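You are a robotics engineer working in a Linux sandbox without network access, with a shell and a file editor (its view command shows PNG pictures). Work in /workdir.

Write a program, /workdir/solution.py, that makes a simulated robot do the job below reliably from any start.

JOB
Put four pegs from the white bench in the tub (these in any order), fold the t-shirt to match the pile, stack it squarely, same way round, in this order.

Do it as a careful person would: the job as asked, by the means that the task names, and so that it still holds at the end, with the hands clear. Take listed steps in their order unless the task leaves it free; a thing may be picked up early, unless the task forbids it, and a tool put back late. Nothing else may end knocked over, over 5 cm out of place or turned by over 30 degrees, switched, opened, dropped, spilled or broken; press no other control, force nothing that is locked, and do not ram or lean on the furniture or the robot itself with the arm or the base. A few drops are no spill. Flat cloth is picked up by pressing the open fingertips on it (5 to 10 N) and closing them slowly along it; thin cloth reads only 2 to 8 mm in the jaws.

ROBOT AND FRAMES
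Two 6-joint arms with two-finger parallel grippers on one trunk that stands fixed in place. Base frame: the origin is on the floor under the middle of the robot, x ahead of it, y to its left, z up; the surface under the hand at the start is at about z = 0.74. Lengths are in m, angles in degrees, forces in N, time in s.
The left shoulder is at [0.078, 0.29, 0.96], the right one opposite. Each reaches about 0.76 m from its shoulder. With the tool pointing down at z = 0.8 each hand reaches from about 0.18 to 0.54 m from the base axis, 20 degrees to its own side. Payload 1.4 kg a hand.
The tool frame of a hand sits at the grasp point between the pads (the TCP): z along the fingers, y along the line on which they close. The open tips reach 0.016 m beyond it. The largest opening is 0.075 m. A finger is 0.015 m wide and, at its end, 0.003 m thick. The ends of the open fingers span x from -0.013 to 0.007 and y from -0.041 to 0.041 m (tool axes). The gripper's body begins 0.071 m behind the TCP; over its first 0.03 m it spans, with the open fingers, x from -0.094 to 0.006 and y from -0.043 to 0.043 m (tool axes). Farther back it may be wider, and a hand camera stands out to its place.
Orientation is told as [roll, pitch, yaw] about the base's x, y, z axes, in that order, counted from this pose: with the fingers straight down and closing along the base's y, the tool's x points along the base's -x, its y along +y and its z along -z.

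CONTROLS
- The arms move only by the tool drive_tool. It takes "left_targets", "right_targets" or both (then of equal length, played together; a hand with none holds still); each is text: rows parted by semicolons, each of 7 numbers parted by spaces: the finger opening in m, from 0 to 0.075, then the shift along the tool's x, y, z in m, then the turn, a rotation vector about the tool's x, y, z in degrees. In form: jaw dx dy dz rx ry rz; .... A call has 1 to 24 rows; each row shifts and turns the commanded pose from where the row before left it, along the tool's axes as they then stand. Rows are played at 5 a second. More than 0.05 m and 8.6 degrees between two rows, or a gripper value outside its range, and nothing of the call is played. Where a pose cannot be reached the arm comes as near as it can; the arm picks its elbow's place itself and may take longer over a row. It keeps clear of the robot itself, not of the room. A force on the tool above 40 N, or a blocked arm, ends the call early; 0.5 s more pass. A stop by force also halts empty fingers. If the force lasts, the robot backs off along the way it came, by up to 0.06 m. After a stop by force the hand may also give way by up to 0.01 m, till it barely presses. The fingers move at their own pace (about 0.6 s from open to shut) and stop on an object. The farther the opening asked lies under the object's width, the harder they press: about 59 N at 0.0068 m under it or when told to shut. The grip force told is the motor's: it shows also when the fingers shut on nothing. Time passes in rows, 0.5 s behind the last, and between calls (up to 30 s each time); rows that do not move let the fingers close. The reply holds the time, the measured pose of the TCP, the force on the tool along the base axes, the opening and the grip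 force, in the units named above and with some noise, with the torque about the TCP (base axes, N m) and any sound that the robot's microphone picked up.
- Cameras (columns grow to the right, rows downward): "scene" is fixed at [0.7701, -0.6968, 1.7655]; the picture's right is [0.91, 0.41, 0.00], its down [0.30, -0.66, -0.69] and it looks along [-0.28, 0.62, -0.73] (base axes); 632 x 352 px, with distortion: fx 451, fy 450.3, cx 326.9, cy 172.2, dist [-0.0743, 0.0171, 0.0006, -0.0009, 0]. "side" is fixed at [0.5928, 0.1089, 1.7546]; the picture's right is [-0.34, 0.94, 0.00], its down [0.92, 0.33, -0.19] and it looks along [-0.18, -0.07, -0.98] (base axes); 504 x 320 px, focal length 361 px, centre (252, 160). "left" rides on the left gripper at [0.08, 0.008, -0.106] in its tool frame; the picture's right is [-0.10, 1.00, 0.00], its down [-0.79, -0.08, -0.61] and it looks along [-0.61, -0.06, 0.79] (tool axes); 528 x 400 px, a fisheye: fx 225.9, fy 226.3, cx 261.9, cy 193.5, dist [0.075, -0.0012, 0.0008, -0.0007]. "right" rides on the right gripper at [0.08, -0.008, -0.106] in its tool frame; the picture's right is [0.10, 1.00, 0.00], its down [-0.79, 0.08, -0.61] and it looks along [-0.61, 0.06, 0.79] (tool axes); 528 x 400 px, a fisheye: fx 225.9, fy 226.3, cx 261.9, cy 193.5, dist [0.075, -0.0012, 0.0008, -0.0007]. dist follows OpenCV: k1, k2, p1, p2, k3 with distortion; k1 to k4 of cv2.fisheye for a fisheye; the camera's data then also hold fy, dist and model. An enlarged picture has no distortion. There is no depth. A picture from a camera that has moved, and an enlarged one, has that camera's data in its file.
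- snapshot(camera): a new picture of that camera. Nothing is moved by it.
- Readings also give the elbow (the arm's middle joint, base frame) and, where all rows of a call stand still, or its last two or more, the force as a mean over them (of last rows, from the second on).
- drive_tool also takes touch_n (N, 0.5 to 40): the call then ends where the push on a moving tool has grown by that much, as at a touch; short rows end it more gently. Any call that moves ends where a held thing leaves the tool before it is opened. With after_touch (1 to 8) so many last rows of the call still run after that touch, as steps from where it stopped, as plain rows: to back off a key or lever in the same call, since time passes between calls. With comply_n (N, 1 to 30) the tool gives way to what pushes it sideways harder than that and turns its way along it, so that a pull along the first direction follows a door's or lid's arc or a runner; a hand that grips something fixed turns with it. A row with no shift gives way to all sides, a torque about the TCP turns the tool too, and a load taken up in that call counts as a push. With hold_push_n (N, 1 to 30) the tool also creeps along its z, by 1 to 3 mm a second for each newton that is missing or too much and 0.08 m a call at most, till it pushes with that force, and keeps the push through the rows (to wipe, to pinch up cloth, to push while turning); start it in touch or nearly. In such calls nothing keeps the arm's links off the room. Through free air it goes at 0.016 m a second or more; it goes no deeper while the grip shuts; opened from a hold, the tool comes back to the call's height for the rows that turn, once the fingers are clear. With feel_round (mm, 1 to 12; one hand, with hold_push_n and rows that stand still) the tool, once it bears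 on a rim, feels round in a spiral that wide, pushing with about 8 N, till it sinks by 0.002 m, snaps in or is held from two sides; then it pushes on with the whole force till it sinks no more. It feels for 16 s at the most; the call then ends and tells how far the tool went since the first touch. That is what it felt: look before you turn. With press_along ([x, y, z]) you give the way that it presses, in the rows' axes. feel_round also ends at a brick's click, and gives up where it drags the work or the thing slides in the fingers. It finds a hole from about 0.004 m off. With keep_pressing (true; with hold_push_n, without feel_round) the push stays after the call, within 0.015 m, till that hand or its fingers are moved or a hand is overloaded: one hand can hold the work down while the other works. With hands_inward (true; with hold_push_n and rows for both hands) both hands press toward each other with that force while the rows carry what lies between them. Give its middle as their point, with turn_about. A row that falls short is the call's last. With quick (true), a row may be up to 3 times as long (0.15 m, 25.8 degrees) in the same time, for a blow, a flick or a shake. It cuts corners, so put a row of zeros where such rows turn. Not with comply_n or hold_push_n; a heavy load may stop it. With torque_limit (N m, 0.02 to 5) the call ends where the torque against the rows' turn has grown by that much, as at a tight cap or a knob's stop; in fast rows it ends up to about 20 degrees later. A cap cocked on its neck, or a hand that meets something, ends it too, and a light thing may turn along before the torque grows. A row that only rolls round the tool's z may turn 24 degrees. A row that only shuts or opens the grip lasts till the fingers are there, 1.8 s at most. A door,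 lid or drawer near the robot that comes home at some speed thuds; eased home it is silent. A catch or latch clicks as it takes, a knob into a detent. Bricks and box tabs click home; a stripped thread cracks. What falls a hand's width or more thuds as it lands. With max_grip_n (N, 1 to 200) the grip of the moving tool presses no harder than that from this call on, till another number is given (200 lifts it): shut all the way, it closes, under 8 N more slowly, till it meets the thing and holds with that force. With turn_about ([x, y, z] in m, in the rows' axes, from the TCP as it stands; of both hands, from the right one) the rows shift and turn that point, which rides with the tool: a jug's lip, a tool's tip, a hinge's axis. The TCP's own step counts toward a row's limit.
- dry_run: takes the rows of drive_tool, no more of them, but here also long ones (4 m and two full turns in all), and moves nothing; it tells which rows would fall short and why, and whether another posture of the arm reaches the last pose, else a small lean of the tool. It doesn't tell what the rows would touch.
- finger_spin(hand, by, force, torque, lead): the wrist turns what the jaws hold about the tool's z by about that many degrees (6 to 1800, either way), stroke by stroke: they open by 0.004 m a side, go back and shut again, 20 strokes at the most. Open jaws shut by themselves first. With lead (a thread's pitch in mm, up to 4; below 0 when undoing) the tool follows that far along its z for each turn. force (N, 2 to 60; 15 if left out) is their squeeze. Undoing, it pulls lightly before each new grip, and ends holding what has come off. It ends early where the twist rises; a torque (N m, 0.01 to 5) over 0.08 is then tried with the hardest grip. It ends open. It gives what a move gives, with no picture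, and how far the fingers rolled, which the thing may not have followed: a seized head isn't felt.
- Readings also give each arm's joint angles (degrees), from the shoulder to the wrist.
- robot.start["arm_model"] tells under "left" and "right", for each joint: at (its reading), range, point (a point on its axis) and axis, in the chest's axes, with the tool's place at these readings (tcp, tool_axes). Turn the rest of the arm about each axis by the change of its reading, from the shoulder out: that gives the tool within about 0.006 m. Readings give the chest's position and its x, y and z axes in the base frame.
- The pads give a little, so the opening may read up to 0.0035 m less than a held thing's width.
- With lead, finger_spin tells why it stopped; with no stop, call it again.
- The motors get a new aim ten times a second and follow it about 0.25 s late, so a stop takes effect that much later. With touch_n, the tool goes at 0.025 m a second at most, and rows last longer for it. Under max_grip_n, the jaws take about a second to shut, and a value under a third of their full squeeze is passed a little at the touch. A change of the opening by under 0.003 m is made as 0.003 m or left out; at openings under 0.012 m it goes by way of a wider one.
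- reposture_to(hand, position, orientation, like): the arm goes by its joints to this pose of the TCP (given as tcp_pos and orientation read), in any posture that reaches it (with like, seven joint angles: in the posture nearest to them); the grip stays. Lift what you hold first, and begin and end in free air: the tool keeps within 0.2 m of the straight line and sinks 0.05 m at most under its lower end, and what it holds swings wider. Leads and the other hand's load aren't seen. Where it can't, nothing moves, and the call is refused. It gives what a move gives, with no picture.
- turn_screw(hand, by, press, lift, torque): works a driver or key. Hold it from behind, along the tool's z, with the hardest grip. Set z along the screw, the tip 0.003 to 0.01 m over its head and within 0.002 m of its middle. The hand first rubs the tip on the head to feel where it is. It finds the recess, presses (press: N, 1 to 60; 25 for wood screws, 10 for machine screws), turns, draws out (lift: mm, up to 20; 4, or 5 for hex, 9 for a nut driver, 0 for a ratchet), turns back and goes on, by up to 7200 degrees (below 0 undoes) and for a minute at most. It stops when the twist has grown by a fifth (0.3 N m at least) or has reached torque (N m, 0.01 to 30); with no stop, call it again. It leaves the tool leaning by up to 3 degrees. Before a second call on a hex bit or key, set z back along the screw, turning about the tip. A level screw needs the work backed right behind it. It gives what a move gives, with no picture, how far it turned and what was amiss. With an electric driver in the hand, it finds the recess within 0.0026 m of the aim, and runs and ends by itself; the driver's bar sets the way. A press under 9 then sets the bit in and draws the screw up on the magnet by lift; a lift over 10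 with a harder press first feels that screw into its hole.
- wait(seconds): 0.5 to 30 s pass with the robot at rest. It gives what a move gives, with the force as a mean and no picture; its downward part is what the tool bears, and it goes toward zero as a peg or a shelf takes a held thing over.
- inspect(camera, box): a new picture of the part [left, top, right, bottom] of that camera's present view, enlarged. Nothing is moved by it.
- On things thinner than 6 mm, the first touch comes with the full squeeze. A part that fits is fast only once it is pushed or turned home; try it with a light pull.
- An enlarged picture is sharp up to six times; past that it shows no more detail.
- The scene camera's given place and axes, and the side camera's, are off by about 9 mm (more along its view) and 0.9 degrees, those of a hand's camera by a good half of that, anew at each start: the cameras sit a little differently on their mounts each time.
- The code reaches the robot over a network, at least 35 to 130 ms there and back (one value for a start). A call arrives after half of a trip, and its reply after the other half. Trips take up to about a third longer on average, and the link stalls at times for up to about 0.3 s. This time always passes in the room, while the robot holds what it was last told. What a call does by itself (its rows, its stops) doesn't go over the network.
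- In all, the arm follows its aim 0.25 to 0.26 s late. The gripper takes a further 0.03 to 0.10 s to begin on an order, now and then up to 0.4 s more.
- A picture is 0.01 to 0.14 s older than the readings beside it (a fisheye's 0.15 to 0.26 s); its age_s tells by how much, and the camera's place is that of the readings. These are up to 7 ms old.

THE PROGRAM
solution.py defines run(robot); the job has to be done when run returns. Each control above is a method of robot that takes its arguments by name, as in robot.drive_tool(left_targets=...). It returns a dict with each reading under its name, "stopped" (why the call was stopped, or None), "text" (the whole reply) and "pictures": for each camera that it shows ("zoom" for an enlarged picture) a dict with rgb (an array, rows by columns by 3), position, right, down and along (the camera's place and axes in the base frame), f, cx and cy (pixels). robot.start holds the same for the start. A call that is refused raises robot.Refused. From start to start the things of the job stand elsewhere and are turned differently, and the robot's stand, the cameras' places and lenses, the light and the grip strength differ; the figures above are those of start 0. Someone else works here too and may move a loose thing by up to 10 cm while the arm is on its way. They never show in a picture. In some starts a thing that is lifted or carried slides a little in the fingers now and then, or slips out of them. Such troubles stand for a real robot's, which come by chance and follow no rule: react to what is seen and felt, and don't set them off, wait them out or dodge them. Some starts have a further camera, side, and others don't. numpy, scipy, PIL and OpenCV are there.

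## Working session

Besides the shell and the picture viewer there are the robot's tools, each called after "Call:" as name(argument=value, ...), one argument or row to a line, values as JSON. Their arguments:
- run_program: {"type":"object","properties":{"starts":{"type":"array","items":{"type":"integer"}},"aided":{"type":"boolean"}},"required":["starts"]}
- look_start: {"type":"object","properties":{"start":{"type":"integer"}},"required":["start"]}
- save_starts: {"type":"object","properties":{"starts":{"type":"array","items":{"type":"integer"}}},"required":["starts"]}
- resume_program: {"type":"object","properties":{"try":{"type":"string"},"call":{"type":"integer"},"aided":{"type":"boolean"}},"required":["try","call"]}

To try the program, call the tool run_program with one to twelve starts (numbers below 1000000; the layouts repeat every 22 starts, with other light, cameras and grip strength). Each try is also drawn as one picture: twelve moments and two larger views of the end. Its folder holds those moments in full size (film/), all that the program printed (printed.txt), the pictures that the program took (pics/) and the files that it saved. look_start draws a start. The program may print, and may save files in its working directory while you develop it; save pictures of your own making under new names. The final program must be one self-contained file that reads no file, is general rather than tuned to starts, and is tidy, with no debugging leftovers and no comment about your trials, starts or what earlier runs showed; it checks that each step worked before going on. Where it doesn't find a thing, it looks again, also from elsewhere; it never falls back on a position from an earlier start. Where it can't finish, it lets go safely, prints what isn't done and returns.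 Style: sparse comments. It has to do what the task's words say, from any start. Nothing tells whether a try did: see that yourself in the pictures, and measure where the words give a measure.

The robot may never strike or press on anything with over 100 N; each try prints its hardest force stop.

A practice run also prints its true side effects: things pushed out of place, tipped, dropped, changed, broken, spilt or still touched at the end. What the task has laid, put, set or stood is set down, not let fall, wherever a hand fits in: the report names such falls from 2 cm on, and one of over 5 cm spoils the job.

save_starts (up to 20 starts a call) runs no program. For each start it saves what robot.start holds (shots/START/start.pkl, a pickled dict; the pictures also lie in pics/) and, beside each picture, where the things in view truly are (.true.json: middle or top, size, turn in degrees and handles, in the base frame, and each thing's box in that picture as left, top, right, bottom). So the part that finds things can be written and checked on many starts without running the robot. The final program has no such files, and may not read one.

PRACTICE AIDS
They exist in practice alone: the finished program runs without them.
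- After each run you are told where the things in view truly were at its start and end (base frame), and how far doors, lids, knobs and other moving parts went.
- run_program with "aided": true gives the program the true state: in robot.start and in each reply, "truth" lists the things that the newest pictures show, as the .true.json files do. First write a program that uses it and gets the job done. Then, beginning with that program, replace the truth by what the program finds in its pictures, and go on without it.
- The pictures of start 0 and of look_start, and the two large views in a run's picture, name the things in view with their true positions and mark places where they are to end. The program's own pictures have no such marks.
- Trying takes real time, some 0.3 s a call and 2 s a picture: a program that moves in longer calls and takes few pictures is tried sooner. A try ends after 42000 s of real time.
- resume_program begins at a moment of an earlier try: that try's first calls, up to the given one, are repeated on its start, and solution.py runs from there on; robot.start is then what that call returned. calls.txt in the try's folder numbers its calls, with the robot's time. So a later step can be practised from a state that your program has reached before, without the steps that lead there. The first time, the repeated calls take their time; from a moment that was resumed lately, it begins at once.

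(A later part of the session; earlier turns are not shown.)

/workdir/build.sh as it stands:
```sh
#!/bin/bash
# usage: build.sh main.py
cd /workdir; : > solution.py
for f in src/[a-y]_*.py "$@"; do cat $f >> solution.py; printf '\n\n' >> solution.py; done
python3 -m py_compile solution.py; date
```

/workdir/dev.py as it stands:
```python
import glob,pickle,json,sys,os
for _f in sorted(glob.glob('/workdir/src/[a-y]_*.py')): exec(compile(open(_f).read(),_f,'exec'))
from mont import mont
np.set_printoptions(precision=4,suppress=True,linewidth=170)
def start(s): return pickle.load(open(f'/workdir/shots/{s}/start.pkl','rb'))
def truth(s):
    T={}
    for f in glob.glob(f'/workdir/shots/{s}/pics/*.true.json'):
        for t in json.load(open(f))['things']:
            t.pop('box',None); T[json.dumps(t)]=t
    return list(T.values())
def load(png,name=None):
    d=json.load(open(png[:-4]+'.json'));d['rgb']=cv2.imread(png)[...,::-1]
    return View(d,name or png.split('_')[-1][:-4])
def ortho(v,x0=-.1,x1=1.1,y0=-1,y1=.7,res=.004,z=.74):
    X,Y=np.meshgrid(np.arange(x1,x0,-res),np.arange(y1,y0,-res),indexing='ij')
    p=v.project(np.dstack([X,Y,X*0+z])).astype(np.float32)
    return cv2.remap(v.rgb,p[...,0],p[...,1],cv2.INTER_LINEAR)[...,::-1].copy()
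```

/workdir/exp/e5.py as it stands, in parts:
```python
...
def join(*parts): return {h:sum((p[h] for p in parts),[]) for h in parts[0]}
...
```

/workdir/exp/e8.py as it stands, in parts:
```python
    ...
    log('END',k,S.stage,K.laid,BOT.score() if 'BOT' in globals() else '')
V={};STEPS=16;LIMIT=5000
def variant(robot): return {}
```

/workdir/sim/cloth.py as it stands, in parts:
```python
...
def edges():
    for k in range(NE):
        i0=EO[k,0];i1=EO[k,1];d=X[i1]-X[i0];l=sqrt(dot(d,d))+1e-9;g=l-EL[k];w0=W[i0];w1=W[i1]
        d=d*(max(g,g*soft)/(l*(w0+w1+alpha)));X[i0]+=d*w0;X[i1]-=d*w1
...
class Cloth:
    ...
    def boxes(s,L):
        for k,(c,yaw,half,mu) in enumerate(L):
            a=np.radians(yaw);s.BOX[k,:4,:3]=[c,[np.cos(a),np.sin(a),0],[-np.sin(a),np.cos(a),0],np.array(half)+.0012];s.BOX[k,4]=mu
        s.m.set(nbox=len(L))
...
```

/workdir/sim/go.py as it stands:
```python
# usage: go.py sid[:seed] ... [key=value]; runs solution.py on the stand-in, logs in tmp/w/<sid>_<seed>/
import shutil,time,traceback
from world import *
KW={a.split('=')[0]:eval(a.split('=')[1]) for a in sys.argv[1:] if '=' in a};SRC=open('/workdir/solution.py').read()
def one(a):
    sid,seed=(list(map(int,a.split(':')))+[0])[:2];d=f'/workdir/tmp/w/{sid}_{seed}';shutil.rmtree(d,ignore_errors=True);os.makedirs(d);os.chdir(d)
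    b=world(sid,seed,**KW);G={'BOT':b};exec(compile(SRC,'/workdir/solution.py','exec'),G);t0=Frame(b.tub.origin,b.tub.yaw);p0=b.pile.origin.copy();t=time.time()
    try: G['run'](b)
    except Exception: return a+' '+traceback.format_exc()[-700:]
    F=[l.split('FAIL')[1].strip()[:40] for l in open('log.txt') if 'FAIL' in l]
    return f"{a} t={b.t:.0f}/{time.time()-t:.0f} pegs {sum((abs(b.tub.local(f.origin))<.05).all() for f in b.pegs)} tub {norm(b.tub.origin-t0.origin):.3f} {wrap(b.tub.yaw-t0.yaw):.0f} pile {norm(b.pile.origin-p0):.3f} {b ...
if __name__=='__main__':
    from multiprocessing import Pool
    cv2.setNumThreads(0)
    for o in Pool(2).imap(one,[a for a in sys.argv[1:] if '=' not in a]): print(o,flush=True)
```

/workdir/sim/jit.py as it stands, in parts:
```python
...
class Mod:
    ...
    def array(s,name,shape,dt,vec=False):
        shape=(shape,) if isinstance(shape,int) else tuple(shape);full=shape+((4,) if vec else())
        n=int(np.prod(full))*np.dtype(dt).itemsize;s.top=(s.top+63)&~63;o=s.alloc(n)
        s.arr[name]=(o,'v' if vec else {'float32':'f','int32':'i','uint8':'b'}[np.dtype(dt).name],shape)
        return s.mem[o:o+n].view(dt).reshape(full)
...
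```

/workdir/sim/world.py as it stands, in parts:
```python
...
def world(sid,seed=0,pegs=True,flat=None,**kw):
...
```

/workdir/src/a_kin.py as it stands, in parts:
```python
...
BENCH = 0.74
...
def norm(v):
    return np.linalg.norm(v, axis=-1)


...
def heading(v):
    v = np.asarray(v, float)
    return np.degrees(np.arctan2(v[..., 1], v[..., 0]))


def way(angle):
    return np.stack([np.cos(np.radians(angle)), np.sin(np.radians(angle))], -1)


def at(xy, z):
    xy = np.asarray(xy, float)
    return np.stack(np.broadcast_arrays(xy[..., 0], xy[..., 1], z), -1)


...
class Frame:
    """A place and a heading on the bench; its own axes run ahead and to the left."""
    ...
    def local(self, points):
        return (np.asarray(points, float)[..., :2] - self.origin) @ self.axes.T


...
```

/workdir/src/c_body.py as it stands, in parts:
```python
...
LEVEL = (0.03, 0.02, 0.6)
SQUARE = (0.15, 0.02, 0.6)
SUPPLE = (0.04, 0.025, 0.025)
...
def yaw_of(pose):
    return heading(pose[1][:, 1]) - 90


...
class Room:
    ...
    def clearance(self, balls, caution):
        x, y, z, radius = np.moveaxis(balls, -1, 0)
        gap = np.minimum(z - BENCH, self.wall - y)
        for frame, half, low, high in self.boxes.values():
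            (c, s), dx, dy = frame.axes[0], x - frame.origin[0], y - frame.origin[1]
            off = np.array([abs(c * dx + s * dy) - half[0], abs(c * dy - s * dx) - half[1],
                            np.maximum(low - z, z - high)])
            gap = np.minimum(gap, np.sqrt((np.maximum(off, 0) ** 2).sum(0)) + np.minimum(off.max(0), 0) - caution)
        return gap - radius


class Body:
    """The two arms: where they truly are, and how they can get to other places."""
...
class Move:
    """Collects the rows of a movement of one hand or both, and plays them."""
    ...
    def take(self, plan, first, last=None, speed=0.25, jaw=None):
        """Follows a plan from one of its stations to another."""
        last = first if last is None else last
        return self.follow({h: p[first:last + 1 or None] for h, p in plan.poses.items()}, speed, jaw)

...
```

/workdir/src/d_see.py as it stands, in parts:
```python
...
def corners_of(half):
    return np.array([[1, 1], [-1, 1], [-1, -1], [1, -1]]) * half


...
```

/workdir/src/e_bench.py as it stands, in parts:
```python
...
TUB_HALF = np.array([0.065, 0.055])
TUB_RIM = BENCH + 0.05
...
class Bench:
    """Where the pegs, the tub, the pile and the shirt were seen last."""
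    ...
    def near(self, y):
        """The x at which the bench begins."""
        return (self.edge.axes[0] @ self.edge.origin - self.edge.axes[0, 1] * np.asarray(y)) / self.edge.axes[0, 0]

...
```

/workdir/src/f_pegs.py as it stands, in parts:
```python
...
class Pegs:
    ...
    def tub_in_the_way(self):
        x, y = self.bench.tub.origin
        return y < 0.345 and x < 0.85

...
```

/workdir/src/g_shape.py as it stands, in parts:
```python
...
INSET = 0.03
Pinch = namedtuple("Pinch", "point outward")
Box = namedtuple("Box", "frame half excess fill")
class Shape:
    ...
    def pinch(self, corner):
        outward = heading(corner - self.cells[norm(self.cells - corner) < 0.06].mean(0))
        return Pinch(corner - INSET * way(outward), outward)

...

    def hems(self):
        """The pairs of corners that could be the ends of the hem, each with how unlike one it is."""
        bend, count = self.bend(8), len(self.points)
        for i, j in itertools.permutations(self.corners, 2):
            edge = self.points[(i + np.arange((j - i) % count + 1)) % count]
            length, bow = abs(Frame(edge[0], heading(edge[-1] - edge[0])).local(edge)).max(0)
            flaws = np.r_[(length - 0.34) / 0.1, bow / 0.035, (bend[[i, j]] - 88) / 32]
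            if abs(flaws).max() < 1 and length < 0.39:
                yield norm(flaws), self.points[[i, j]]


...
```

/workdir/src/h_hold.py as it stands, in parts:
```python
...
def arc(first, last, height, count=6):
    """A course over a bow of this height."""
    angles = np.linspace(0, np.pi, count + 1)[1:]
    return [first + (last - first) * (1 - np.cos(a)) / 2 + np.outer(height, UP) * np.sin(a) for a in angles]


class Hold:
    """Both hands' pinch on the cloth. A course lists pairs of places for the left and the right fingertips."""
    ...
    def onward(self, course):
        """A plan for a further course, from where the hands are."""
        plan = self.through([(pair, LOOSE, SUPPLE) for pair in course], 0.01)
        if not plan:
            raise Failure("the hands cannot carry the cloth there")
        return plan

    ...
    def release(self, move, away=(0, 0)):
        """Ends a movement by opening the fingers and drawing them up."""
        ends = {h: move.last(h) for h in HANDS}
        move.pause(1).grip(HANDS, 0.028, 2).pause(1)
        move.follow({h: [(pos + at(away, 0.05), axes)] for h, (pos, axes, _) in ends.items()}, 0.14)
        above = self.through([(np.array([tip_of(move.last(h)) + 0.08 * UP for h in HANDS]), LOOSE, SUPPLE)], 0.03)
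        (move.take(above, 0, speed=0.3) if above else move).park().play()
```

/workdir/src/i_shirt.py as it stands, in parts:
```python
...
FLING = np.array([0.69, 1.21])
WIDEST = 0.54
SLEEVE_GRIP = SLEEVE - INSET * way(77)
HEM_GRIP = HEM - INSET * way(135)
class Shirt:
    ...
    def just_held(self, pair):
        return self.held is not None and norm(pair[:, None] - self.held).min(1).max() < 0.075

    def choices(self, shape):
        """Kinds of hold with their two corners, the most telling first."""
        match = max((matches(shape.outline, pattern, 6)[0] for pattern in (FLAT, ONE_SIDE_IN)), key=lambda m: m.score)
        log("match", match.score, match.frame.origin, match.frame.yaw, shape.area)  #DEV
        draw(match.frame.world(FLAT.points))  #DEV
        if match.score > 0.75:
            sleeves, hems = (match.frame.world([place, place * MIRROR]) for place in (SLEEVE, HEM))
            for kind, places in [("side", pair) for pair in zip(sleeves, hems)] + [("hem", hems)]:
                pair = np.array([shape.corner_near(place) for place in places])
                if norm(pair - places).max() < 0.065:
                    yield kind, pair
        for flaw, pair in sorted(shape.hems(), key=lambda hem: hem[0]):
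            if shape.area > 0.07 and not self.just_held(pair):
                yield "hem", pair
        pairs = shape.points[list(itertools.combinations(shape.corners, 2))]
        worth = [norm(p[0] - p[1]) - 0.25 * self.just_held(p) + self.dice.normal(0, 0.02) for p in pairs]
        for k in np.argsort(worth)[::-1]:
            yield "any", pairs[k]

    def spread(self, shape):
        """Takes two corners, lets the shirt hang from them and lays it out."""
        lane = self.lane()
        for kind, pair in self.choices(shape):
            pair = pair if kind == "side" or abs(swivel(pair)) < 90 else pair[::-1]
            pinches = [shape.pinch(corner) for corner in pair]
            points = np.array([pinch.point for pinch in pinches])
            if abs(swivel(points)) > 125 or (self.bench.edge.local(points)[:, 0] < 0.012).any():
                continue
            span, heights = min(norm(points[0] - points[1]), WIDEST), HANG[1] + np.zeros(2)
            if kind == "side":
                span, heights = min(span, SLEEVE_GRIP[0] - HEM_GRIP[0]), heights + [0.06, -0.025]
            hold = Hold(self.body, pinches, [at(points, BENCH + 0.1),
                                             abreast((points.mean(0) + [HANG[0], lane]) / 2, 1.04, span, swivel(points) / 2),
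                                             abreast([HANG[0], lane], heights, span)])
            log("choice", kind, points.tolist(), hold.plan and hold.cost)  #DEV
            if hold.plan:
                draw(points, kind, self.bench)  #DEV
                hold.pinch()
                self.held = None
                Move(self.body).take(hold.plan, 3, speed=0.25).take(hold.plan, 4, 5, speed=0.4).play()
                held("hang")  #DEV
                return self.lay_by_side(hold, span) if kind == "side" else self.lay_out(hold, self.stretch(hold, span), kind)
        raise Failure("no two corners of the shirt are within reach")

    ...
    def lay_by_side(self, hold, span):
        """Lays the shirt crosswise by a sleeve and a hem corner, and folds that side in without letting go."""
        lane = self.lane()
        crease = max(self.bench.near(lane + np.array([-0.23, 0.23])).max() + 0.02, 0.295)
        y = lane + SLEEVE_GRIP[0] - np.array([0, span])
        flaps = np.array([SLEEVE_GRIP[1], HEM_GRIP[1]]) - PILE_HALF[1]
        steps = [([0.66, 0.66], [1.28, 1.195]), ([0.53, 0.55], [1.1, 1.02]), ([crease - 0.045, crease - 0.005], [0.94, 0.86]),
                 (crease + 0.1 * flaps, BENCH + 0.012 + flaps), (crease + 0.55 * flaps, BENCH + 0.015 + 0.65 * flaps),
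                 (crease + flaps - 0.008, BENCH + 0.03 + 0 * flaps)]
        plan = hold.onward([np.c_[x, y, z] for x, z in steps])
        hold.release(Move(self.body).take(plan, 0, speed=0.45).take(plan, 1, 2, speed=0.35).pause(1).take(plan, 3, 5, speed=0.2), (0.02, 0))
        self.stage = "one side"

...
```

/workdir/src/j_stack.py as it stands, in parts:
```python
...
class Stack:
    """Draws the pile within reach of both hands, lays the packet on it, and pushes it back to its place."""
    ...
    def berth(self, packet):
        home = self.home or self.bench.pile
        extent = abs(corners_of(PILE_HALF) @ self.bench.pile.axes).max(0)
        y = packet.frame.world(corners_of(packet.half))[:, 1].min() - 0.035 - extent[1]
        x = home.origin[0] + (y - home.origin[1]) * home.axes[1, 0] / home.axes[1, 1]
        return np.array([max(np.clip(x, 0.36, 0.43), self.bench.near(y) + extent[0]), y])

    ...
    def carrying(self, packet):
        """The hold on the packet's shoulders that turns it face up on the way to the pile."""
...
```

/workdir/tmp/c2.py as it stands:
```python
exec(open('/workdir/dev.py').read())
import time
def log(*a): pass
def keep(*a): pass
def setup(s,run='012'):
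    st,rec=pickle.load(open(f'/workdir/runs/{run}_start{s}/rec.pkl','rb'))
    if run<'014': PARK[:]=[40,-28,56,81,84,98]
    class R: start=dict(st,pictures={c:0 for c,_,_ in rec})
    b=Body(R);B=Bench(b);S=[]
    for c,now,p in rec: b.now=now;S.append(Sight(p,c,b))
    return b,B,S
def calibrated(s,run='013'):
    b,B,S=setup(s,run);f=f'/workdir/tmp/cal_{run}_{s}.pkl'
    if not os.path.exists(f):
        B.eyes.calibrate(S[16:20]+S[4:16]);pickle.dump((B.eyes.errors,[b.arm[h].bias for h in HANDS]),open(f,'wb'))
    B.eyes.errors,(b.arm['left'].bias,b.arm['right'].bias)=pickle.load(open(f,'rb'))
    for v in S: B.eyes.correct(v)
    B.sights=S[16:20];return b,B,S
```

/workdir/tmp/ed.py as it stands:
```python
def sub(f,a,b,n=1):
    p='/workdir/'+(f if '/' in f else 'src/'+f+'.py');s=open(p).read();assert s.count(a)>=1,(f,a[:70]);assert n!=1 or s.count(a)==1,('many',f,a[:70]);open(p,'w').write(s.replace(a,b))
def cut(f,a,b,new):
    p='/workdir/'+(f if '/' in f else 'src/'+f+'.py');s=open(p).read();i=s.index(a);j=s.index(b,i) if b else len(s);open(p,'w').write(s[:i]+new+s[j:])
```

View /workdir/v/a.png

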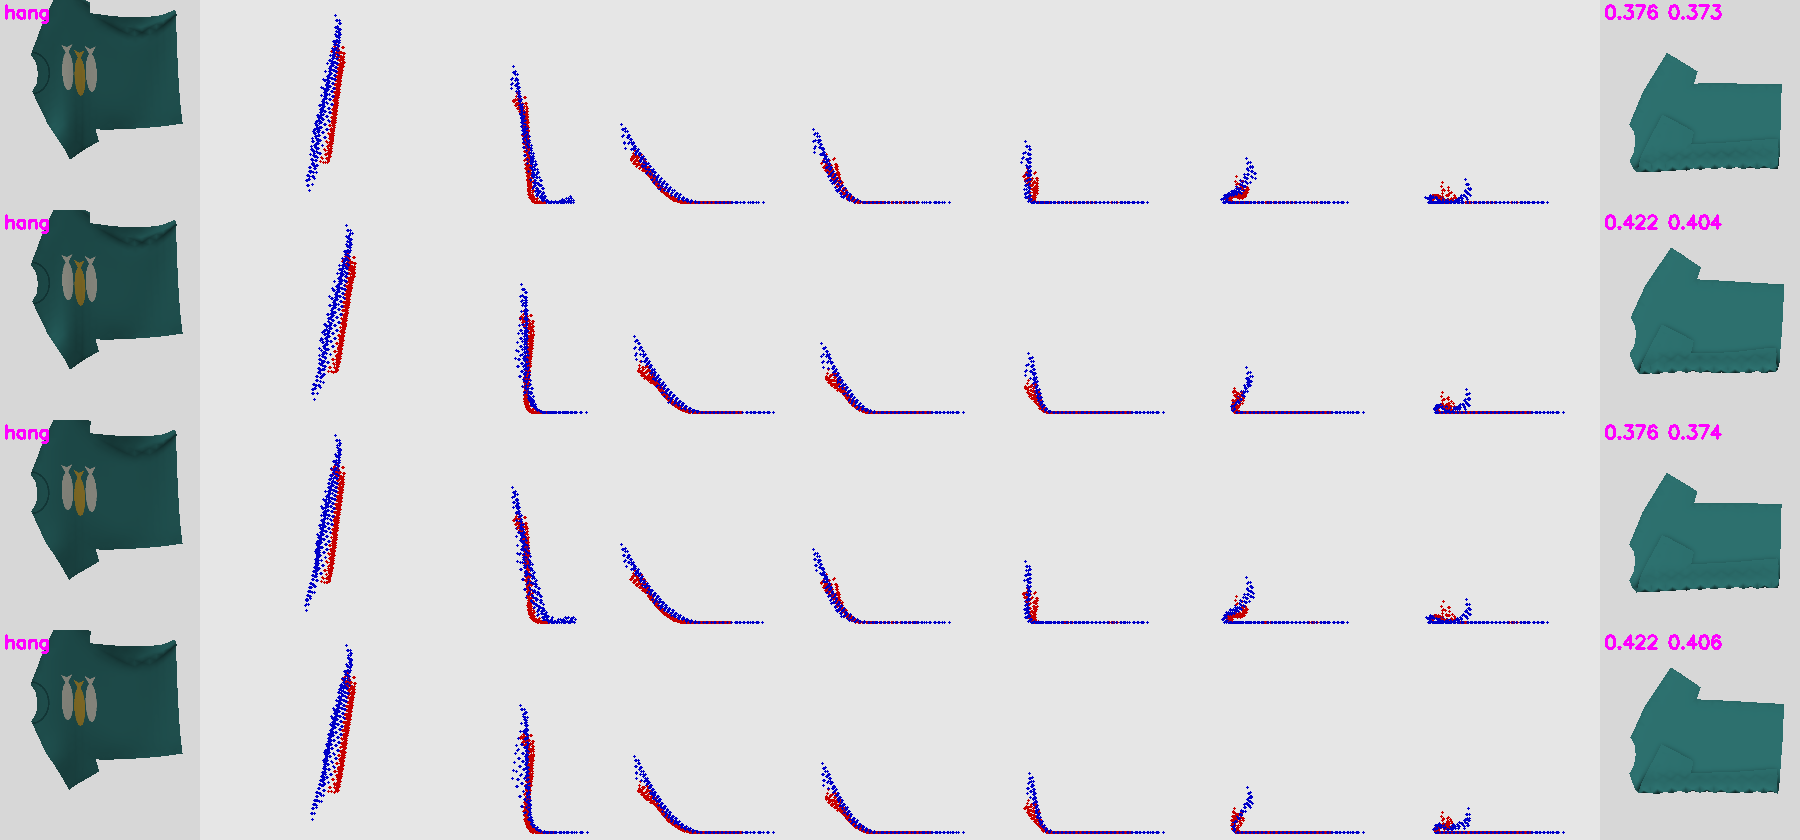

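```bash
cd /workdir/tmp; export OPENBLAS_NUM_THREADS=1; python3 - <<'E'
from ed import *
cut('i_shirt','        steps = [([0.66, 0.66]','        self.stage = "one side"','''        steps = [([0.69, 0.69], [1.28, 1.195]), ([0.56, 0.57], [1.08, 1.0]),
                 ([crease - 0.01, crease + 0.025], [0.94, 0.86]), ([crease - 0.035, crease], [0.925, 0.845]),
                 (crease + 0.1 * flaps, BENCH + 0.012 + flaps), (crease + 0.55 * flaps, BENCH + 0.015 + 0.65 * flaps),
                 (crease + flaps - 0.008, BENCH + 0.03 + 0 * flaps)]
        plan = hold.onward([np.c_[x, y, z] for x, z in steps])
        hold.release(Move(self.body).take(plan, 0, speed=0.47).take(plan, 1, 2, speed=0.28).take(plan, 3, speed=0.08)
                     .take(plan, 4, 6, speed=0.2), (0.02, 0))
''')
sub('g_shape','corner - INSET * way(outward)','corner - (INSET - 0.006) * way(outward)')
sub('g_shape','''    def hems(self):''','''    def edges(self):
        """Pairs of corners, each with how promising it is: far apart, sharp, and with the cloth to one side."""
        bend = self.bend(5)
        for i, j in itertools.combinations(self.corners, 2):
            pair = self.points[[i, j]]
            split = (Frame(pair[0], heading(pair[1] - pair[0])).local(self.cells[::9])[:, 1] > 0).mean()
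            crossing = min(split, 1 - split) * np.clip((self.area - 0.04) / 0.03, 0, 1)
            yield min(norm(pair[0] - pair[1]), 0.38) + np.minimum(bend[[i, j]], 95).sum() / 500 - 0.6 * crossing, pair

    def hems(self):''')
cut('i_shirt','        pairs = shape.points[list','    def spread','''        for _, pair in sorted(shape.edges(), key=lambda edge: 0.25 * self.just_held(edge[1]) - self.dice.normal(edge[0], 0.02)):
            yield "any", pair

''')
E
cd ..; sed -i 's/STEPS=16/STEPS=10/' exp/e8.py; ./build.sh exp/devlib.py exp/e8.py; cd sim; time python3 go.py 11 12 pegs=False "flat=(.55,0,0,-1)"; cat ../tmp/w/{11,12}_0/log.txt | cut -c1-200 | grep -v "seen\|stretch\|hang\|pinched"| head -90; cd ..; python3 show.py tmp/w/{11,12}_0 res=.003 cols=7
```

```text
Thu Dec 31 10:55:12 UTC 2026
11 t=119/57 pegs 0 tub 0.000 0 pile 0.000 [] 2 ['the hands cannot reach to fold']
12 t=118/55 pegs 0 tub 0.000 0 pile 0.000 [] 2 ['the hands cannot reach to fold']
[0 0s 0] variant {}
[5 2s 1] edge [0.15 0.  ] 0.0 350
[5 2s 1] pegs []
[5 2s 1] match 1.6555 [0.553 0.001] -0.0231 0.1686
[5 2s 1] choice side [[0.6636, 0.2403], [0.3435, 0.1532]] 3.6929
[6 7s 2] pinch [array([0.241, 0.116]), array([0.154, 0.437])]
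[14 19s 10] one side 1.2785 [0.418 0.006] 88.6991 [0.098 0.093] 0.0048 False
[15 23s 11] pinch [array([-0.25 ,  0.125]), array([-0.165,  0.44 ])]
[21 30s 14] strip [ 0.439 -0.003] 90.0 [0.219 0.102] 0.0084 0.9812
[21 30s 14] FAIL the hands cannot reach to fold
[25 30s 15] match 0.7327 [0.442 0.006] 90.2224 0.0893
[25 30s 15] choice any [[0.354, 0.1938], [0.3512, -0.1953]] 3.0488
[26 35s 16] pinch [array([0.073, 0.031]), array([0.122, 0.438])]
[35 46s 22] match 0.9919 [0.331 0.022] 91.0603 0.1198
[35 46s 22] choice side [[0.5722, 0.133], [0.4827, -0.1826]] 2.6046
[36 50s 23] pinch [array([-0.245,  0.126]), array([-0.156,  0.438])]
[44 62s 30] one side 1.3936 [0.411 0.005] 87.523 [0.106 0.099] 0.0064 True
[44 62s 30] match 1.3936 [0.411 0.005] 87.523 0.1291
[44 62s 30] choice side [[0.6568, 0.1035], [0.5546, -0.204]] 3.5505
[45 66s 31] pinch [array([0.247, 0.122]), array([0.16 , 0.433])]
[53 78s 38] one side 1.4072 [0.417 0.012] 89.069 [0.105 0.103] 0.0072 False
[54 82s 39] pinch [array([-0.247,  0.125]), array([-0.16,  0.44])]
[60 89s 42] strip [0.431 0.001] 90.0 [0.22  0.103] 0.0089 0.985
[60 89s 42] FAIL the hands cannot reach to fold
[64 89s 43] match 0.7486 [0.434 0.007] 90.3512 0.0899
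[64 89s 43] choice any [[0.3459, 0.1889], [0.3459, -0.192]] 2.652
[65 93s 44] pinch [array([0.145, 0.044]), array([0.14 , 0.437])]
[74 103s 49] match 1.3155 [0.339 0.03 ] 90.874 0.127
[74 103s 50] choice side [[0.5766, 0.1432], [0.4827, -0.1682]] 2.4937
[75 107s 51] pinch [array([-0.245,  0.123]), array([-0.141,  0.433])]
[83 119s 57] END 9 one side False {'edges': [-0.082, 0.711, 0.225, -0.46], 'size': [0.382, 0.457], 'yaw': 12, 'fill': 0.05, 'neck': [-0.241, 0.78], 'up': True, 'z': [0.741, 0.765]}
[0 0s 0] variant {}
[5 2s 1] edge [0.297 0.   ] 0.0 279
[5 2s 1] pegs []
[5 2s 1] match 1.6401 [0.55  0.001] -0.2736 0.1691
[5 2s 1] choice side [[0.6584, 0.2432], [0.3445, 0.1544]] 3.6515
[6 7s 2] pinch [array([0.244, 0.121]), array([0.155, 0.435])]
[14 19s 10] one side 1.3345 [ 0.437 -0.001] 88.1266 [0.103 0.091] 0.0044 False
[15 23s 11] pinch [array([-0.244,  0.125]), array([-0.161,  0.44 ])]
[21 30s 14] strip [ 0.452 -0.012] 91.0 [0.223 0.104] 0.0102 0.9782
[21 30s 14] FAIL the hands cannot reach to fold
[25 30s 15] match 0.7755 [ 0.452 -0.006] 91.8255 0.0921
[25 30s 15] choice any [[0.5277, 0.1842], [0.5345, -0.2161]] 11.2309
[26 34s 16] pinch [array([-0.086,  0.036]), array([-0.153,  0.446])]
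[35 45s 21] match 0.8754 [0.364 0.044] 84.0289 0.1173
[35 45s 21] choice side [[0.6146, 0.1313], [0.4947, -0.1746]] 2.6622
[36 49s 22] pinch [array([0.245, 0.123]), array([0.155, 0.437])]
[44 61s 29] one side 1.3379 [0.435 0.004] 87.6816 [0.105 0.101] 0.005 False
[45 65s 30] pinch [array([-0.243,  0.122]), array([-0.172,  0.44 ])]
[51 72s 33] strip [ 0.438 -0.003] 91.0 [0.222 0.098] 0.0094 0.9727
[51 72s 33] FAIL the hands cannot reach to fold
[55 72s 34] match 0.7319 [0.445 0.002] 89.9702 0.0863
[55 72s 34] choice any [[0.3595, 0.19], [0.3583, -0.1942]] 2.5982
[56 76s 35] pinch [array([0.153, 0.044]), array([0.133, 0.437])]
[65 86s 41] match 0.7823 [0.36  0.045] 83.6782 0.1095
[65 86s 41] choice side [[0.613, 0.1325], [0.4813, -0.1745]] 2.4774
[66 91s 42] pinch [array([-0.244,  0.119]), array([-0.15 ,  0.438])]
[74 102s 48] one side 1.1893 [ 0.432 -0.001] 87.4749 [0.104 0.097] 0.0101 True
[74 102s 48] match 1.1893 [ 0.432 -0.001] 87.4749 0.1248
[74 102s 48] choice side [[0.6768, 0.095], [0.5543, -0.2122]] 5.9948
[75 107s 49] pinch [array([0.243, 0.122]), array([0.144, 0.44 ])]
[83 118s 55] END 9 one side False {'edges': [-0.074, 0.559, 0.211, -0.315], 'size': [0.377, 0.447], 'yaw': 7, 'fill': 0.27, 'neck': [-0.23, 0.632], 'up': True, 'z': [0.741, 0.77]}
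real	0m58.050s
user	1m49.875s
sys	0m0.730s
```

View /workdir/v/a.png

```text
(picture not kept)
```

```bash
cd /workdir; export OPENBLAS_NUM_THREADS=1; cat > tmp/x4.py <<'E'
exec(open('/workdir/tmp/c2.py').read())
class R: start=start(0)
b=Body(R);B=Bench(b);K=Stack(B)
b.room.boxes['tub']=Frame((.48,.38),0),TUB_HALF,BENCH,TUB_RIM
def desc(h,k=2):
    if not h.plan: return 'none'
    return '%.1f '%h.cost+' '.join('%s yaw %.0f lean %.0f tilt %.0f'%(n[0],yaw_of(p[k]),np.degrees(np.arccos(-p[k][1][2,2])),np.degrees(np.arcsin(p[k][1][2,1]))) for n,p in h.plan.poses.items())
for x in(.42,.45):
  for y in(.02,.05,.08):
    for ang,g in((90,(.04,.04)),(135,(.025,.025)),(180,(.035,.025))):
        frame=Frame((x,y),90);length,width=.222,.104
        grips=np.array([[g[0]-length,side*(width-g[1])] for side in(-1,1)]);first=at(frame.world(grips*[1,(width-.025)/(width-g[1])]),BENCH+.005);last=first+at(frame.axes[0]*(2*length-.08),.035)
        t=time.time();h=Hold(b,[Pinch(frame.world(p),90+ang*np.sign(p[1])) for p in grips],arc(first,last,[.12,.12]),SQUARE)
        print(x,y,ang,desc(h),'| end',desc(h,-1),'%.2f'%(time.time()-t))
    for yaw in(-20,20):
        pk=Box(Frame((x,y+.11),90),np.array([.116,.104]),0,1);B.pile=Frame((.5,-.55),yaw);B.pile=Frame(K.berth(pk),yaw);t=time.time();h=K.carrying(pk);print('   carry',B.pile.origin,desc(h),'| end',desc(h,-1),'%.2f'%(time.time()-t))
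E
python3 tmp/x4.py
```

```text
0.42 0.02 90 8.1 l yaw -81 lean 42 tilt 0 r yaw -252 lean 15 tilt -0 | end 8.1 l yaw -93 lean 20 tilt 0 r yaw -237 lean 18 tilt -15 0.09
0.42 0.02 135 none | end none 0.08
0.42 0.02 180 17.2 l yaw -27 lean 40 tilt -1 r yaw 10 lean 42 tilt 0 | end 17.2 l yaw -34 lean 18 tilt -13 r yaw 8 lean 20 tilt 11 0.06
   carry [ 0.43 -0.16] 1.2 l yaw -45 lean 16 tilt 0 r yaw 46 lean 30 tilt 0 | end 1.2 l yaw 21 lean 32 tilt -26 r yaw -245 lean 8 tilt -6 0.04
   carry [ 0.36 -0.16] 1.8 l yaw -53 lean 19 tilt 0 r yaw 30 lean 33 tilt 0 | end 1.8 l yaw 45 lean 11 tilt -11 r yaw -236 lean 9 tilt -9 0.04
0.42 0.05 90 4.0 l yaw -88 lean 42 tilt 0 r yaw -262 lean 14 tilt -0 | end 4.0 l yaw -88 lean 14 tilt 4 r yaw -261 lean 27 tilt -21 0.05
0.42 0.05 135 90.4 l yaw -18 lean 39 tilt -1 r yaw -72 lean 24 tilt 1 | end 90.4 l yaw -18 lean 10 tilt -6 r yaw -56 lean 15 tilt 8 0.10
0.42 0.05 180 none | end none 0.01
   carry [ 0.43 -0.13] 1.5 l yaw -55 lean 17 tilt 0 r yaw 51 lean 35 tilt 0 | end 1.5 l yaw 12 lean 29 tilt -20 r yaw -243 lean 10 tilt -5 0.06
   carry [ 0.36 -0.13] 2.3 l yaw -58 lean 18 tilt 0 r yaw 40 lean 37 tilt 0 | end 2.3 l yaw 45 lean 9 tilt -9 r yaw -231 lean 10 tilt -10 0.04
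0.42 0.08 90 3.1 l yaw -91 lean 41 tilt -0 r yaw -265 lean 10 tilt -0 | end 3.1 l yaw -90 lean 14 tilt 3 r yaw -264 lean 33 tilt -23 0.06
0.42 0.08 135 42.0 l yaw -88 lean 42 tilt 0 r yaw -221 lean 1 tilt -0 | end 42.0 l yaw -92 lean 13 tilt 3 r yaw -221 lean 25 tilt -24 0.07
0.42 0.08 180 13.5 l yaw -25 lean 36 tilt -0 r yaw 7 lean 42 tilt 0 | end 13.5 l yaw -14 lean 15 tilt -14 r yaw -31 lean 24 tilt 24 0.07
   carry [ 0.43 -0.1 ] 3.1 l yaw -76 lean 15 tilt 0 r yaw 60 lean 40 tilt 0 | end 3.1 l yaw -4 lean 27 tilt -13 r yaw -236 lean 9 tilt -6 0.04
   carry [ 0.36 -0.1 ] 4.3 l yaw -76 lean 15 tilt 0 r yaw 52 lean 41 tilt 0 | end 4.3 l yaw 40 lean 11 tilt -11 r yaw -225 lean 11 tilt -11 0.08
0.45 0.02 90 none | end none 0.04
0.45 0.02 135 none | end none 0.04
0.45 0.02 180 none | end none 0.03
   carry [ 0.43 -0.16] 1.4 l yaw -42 lean 19 tilt 0 r yaw 46 lean 32 tilt 0 | end 1.4 l yaw 27 lean 31 tilt -26 r yaw -248 lean 9 tilt -6 0.04
   carry [ 0.36 -0.16] 2.0 l yaw -49 lean 21 tilt 0 r yaw 32 lean 35 tilt 0 | end 2.0 l yaw 45 lean 11 tilt -11 r yaw -235 lean 9 tilt -9 0.05
0.45 0.05 90 none | end none 0.03
0.45 0.05 135 none | end none 0.08
0.45 0.05 180 17.1 l yaw -27 lean 39 tilt -1 r yaw 11 lean 42 tilt 0 | end 17.1 l yaw -30 lean 17 tilt -10 r yaw 10 lean 28 tilt 18 0.08
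   carry [ 0.43 -0.13] 1.6 l yaw -44 lean 19 tilt 0 r yaw 50 lean 38 tilt 0 | end 1.6 l yaw 26 lean 27 tilt -22 r yaw -245 lean 9 tilt -5 0.03
   carry [ 0.36 -0.13] 2.4 l yaw -49 lean 21 tilt 0 r yaw 37 lean 41 tilt 0 | end 2.4 l yaw 46 lean 8 tilt -8 r yaw -232 lean 11 tilt -10 0.04
0.45 0.08 90 8.5 l yaw -84 lean 42 tilt 0 r yaw -254 lean 14 tilt -0 | end 8.5 l yaw -84 lean 17 tilt 5 r yaw -251 lean 36 tilt -31 0.05
0.45 0.08 135 none | end none 0.09
0.45 0.08 180 14.0 l yaw -25 lean 36 tilt -0 r yaw 9 lean 42 tilt 0 | end 14.0 l yaw -25 lean 20 tilt -17 r yaw 5 lean 33 tilt 28 0.06
   carry [ 0.43 -0.1 ] 2.4 l yaw -51 lean 19 tilt 0 r yaw 62 lean 41 tilt 0 | end 2.4 l yaw 19 lean 24 tilt -18 r yaw -236 lean 9 tilt -5 0.04
   carry [ 0.36 -0.1 ] 4.1 l yaw -54 lean 20 tilt 0 r yaw 57 lean 42 tilt 0 | end 4.1 l yaw 48 lean 8 tilt -8 r yaw -225 lean 9 tilt -9 0.03
```

```bash
cd /workdir/tmp; export OPENBLAS_NUM_THREADS=1; python3 - <<'E'
from ed import *
sub('c_body','''        gap = np.minimum(z - BENCH, self.wall - y)
''','''        pressed_in = np.maximum(BENCH - (z - radius)[..., -2:].min(-1, keepdims=True), 0)
        gap = np.minimum(z + pressed_in - BENCH, self.wall - y)
''')
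sub('c_body','SQUARE = (0.15, 0.02, 0.6)','SQUARE = (0.1, 0.02, 0.3)')
sub('i_shirt','''        lane = self.lane()
        crease = max(self.bench.near(lane + np.array([-0.23, 0.23])).max() + 0.02, 0.295)
        y = lane + SLEEVE_GRIP[0]''','''        crease = max(self.bench.near(FOLDING_LANE + np.array([-0.23, 0.23])).max(), 0.285)
        y = FOLDING_LANE + SLEEVE_GRIP[0]''')
sub('i_shirt','''        lane = self.lane()
        for kind, pair in self.choices(shape):
''','''        for kind, pair in self.choices(shape):
            lane = FOLDING_LANE if kind == "side" else self.lane()
''')
sub('i_shirt','WIDEST = 0.54','WIDEST = 0.54\nFOLDING_LANE = 0.08')
sub('i_shirt','[crease - 0.035, crease], [0.925, 0.845]','[crease - 0.042, crease - 0.008], [0.925, 0.845]')
sub('f_pegs','''        x, y = self.bench.tub.origin
        return y < 0.345 and x < 0.85''','''        return self.bench.tub.world(corners_of(TUB_HALF - 0.008))[:, 1].min() < 0.315''')
E
cd ..; python3 tmp/x4.py | grep " 90 ";./build.sh exp/devlib.py exp/e8.py; cd sim; time python3 go.py 11 12 pegs=False "flat=(.55,0,0,-1)"; cat ../tmp/w/{11,12}_0/log.txt | cut -c1-200 | grep -v "seen\|stretch\|hang\|pinched"| head -90; cd ..; python3 show.py tmp/w/{11,12}_0 res=.003 cols=7
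```

```text
0.42 0.02 90 4.0 l yaw -85 lean 46 tilt 0 r yaw -257 lean 20 tilt -1 | end 4.0 l yaw -85 lean 17 tilt 4 r yaw -253 lean 21 tilt -19 0.06
0.42 0.05 90 3.1 l yaw -90 lean 44 tilt 0 r yaw -262 lean 15 tilt -1 | end 3.1 l yaw -89 lean 15 tilt 4 r yaw -260 lean 27 tilt -21 0.05
0.42 0.08 90 1.3 l yaw -90 lean 42 tilt -0 r yaw -266 lean 11 tilt -1 | end 1.3 l yaw -86 lean 14 tilt 3 r yaw -267 lean 34 tilt -22 0.07
0.45 0.02 90 5.1 l yaw -73 lean 46 tilt 0 r yaw -83 lean 1 tilt 0 | end 5.1 l yaw -74 lean 19 tilt -4 r yaw -59 lean 14 tilt 10 0.05
0.45 0.05 90 19.0 l yaw 80 lean 33 tilt -12 r yaw 89 lean 6 tilt -0 | end 19.0 l yaw 77 lean 11 tilt -6 r yaw -269 lean 30 tilt -18 0.05
0.45 0.08 90 7.6 l yaw 81 lean 32 tilt -7 r yaw 89 lean 5 tilt -0 | end 7.6 l yaw 81 lean 10 tilt -4 r yaw 89 lean 36 tilt -20 0.05
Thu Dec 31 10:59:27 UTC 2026
11 t=152/68 pegs 0 tub 0.000 0 pile 0.000 ["39 row 3/16 out of reach ['meet -0.004']", "39 row 0/13 out of reach ['meet -0.004']", "40 row 0/13 out of reach ['meet -0.004']"] 1 ['a movement was stopped (out of reach)']
12 t=98/35 pegs 0 tub 0.000 0 pile 0.007 ['32 left bench', '33 left bench', '33 left bench'] 0 []
[0 0s 0] variant {}
[5 2s 1] edge [0.15 0.  ] 0.0 350
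[5 2s 1] pegs []
[5 2s 1] match 1.6555 [0.553 0.001] -0.0231 0.1686
[5 2s 1] choice side [[0.6636, 0.2403], [0.3435, 0.1532]] 3.6654
[6 7s 2] pinch [array([0.241, 0.116]), array([0.152, 0.438])]
[14 19s 9] one side 1.2689 [0.405 0.069] 88.4293 [0.098 0.097] 0.004 False
[15 23s 10] pinch [array([-0.253,  0.126]), array([-0.168,  0.439])]
[21 30s 13] strip [0.426 0.06 ] 89.0 [0.219 0.102] 0.0086 0.9807
[22 34s 15] pinch [array([-0.165,  0.418]), array([0.126, 0.425])]
[24 39s 19]   > out of reach ['meet -0.004']
[24 39s 19] FAIL a movement was stopped (out of reach)
[25 40s 19]   > out of reach ['meet -0.004']
[26 40s 19]   > out of reach ['meet -0.004']
[27 41s 19]   > out of reach ['meet -0.004']
[33 43s 20] match 0.3826 [0.492 0.31 ] 94.2385 0.046
[33 43s 20] choice any [[0.5461, 0.2707], [0.3532, 0.0955]] 3.012
[34 48s 21] pinch [array([-0.115,  0.449]), array([0.071, 0.252])]
[43 59s 29] match 0.5758 [ 0.264 -0.065] -53.697 0.0769
[43 59s 29] choice any [[0.2512, 0.1705], [0.5257, -0.0129]] 3.7663
[44 63s 30] pinch [array([-0.151,  0.438]), array([-0.246,  0.126])]
[53 74s 36] match 0.7735 [0.456 0.041] -70.9697 0.1366
[53 74s 36] choice hem [[0.5519, 0.2109], [0.2498, 0.1793]] 3.7419
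[54 78s 37] pinch [array([0.159, 0.434]), array([-0.153,  0.438])]
[63 89s 42] match 0.7154 [0.485 0.05 ] 12.3575 0.1327
[63 89s 42] choice any [[0.3037, -0.1353], [0.6363, -0.1581]] 4.3169
[64 94s 43] pinch [array([-0.153,  0.441]), array([-0.219,  0.11 ])]
[73 105s 49] match 0.8292 [0.456 0.013] -77.545 0.1406
[73 105s 49] choice hem [[0.5655, 0.1889], [0.2651, 0.1804]] 3.4428
[74 109s 50] pinch [array([0.155, 0.441]), array([-0.152,  0.44 ])]
[83 120s 55] match 0.7171 [0.493 0.05 ] 10.6362 0.1333
[83 120s 55] choice any [[0.3061, -0.134], [0.6407, -0.1604]] 3.5332
[84 125s 56] pinch [array([-0.154,  0.439]), array([-0.216,  0.106])]
[93 136s 61] match 0.7408 [0.47  0.011] 75.958 0.1368
[93 136s 61] choice hem [[0.5669, 0.1942], [0.2655, 0.1838]] 3.5333
[94 141s 62] pinch [array([0.158, 0.441]), array([-0.15 ,  0.439])]
[103 152s 68] END 9 loose False {'edges': [-0.022, 0.714, 0.228, -0.508], 'size': [0.445, 0.392], 'yaw': 8, 'fill': 0.0, 'neck': [0.051, 0.708], 'up': False, 'z': [0.741, 0.781]}
[0 0s 0] variant {}
[5 2s 1] edge [0.297 0.   ] 0.0 279
[5 2s 1] pegs []
[5 2s 1] match 1.6401 [0.55  0.001] -0.2736 0.1691
[5 2s 1] choice side [[0.6584, 0.2432], [0.3445, 0.1544]] 3.8501
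[6 7s 2] pinch [array([0.244, 0.121]), array([0.154, 0.438])]
[14 19s 9] one side 1.3822 [0.412 0.067] 88.7777 [0.103 0.1  ] 0.0029 False
[15 23s 10] pinch [array([-0.248,  0.125]), array([-0.164,  0.439])]
[21 30s 13] strip [0.429 0.058] 90.0 [0.221 0.103] 0.0103 0.9839
[22 34s 15] pinch [array([-0.168,  0.415]), array([0.15 , 0.427])]
[28 42s 20] packet [0.433 0.181] 91.0 [0.102 0.105] 0.0268 0.9709
[34 52s 20] packet [0.432 0.181] 90.0 [0.101 0.105] 0.0285 0.9706
[35 56s 22] pinch [array([-0.093,  0.403]), array([0.068, 0.409])]
[36 59s 27] carry [array([-0.093,  0.403]), array([0.068, 0.409])]
[44 67s 33] push 3 35.2678 [-0.184  0.363] 0.6448
[51 80s 34] push 1 58.8964 [ 0.002 -0.021] -2.8339
[57 90s 34] push 1 43.3174 [-0.005 -0.007] -4.8339
[63 98s 35] END 8 packet True {'edges': [0.018, 0.002, -0.051, 0.022], 'size': [0.211, 0.238], 'yaw': 1, 'fill': 0.86, 'neck': [0.081, -0.018], 'up': True, 'z': [0.765, 0.845]}
real	1m8.791s
user	1m42.003s
sys	0m0.722s
```

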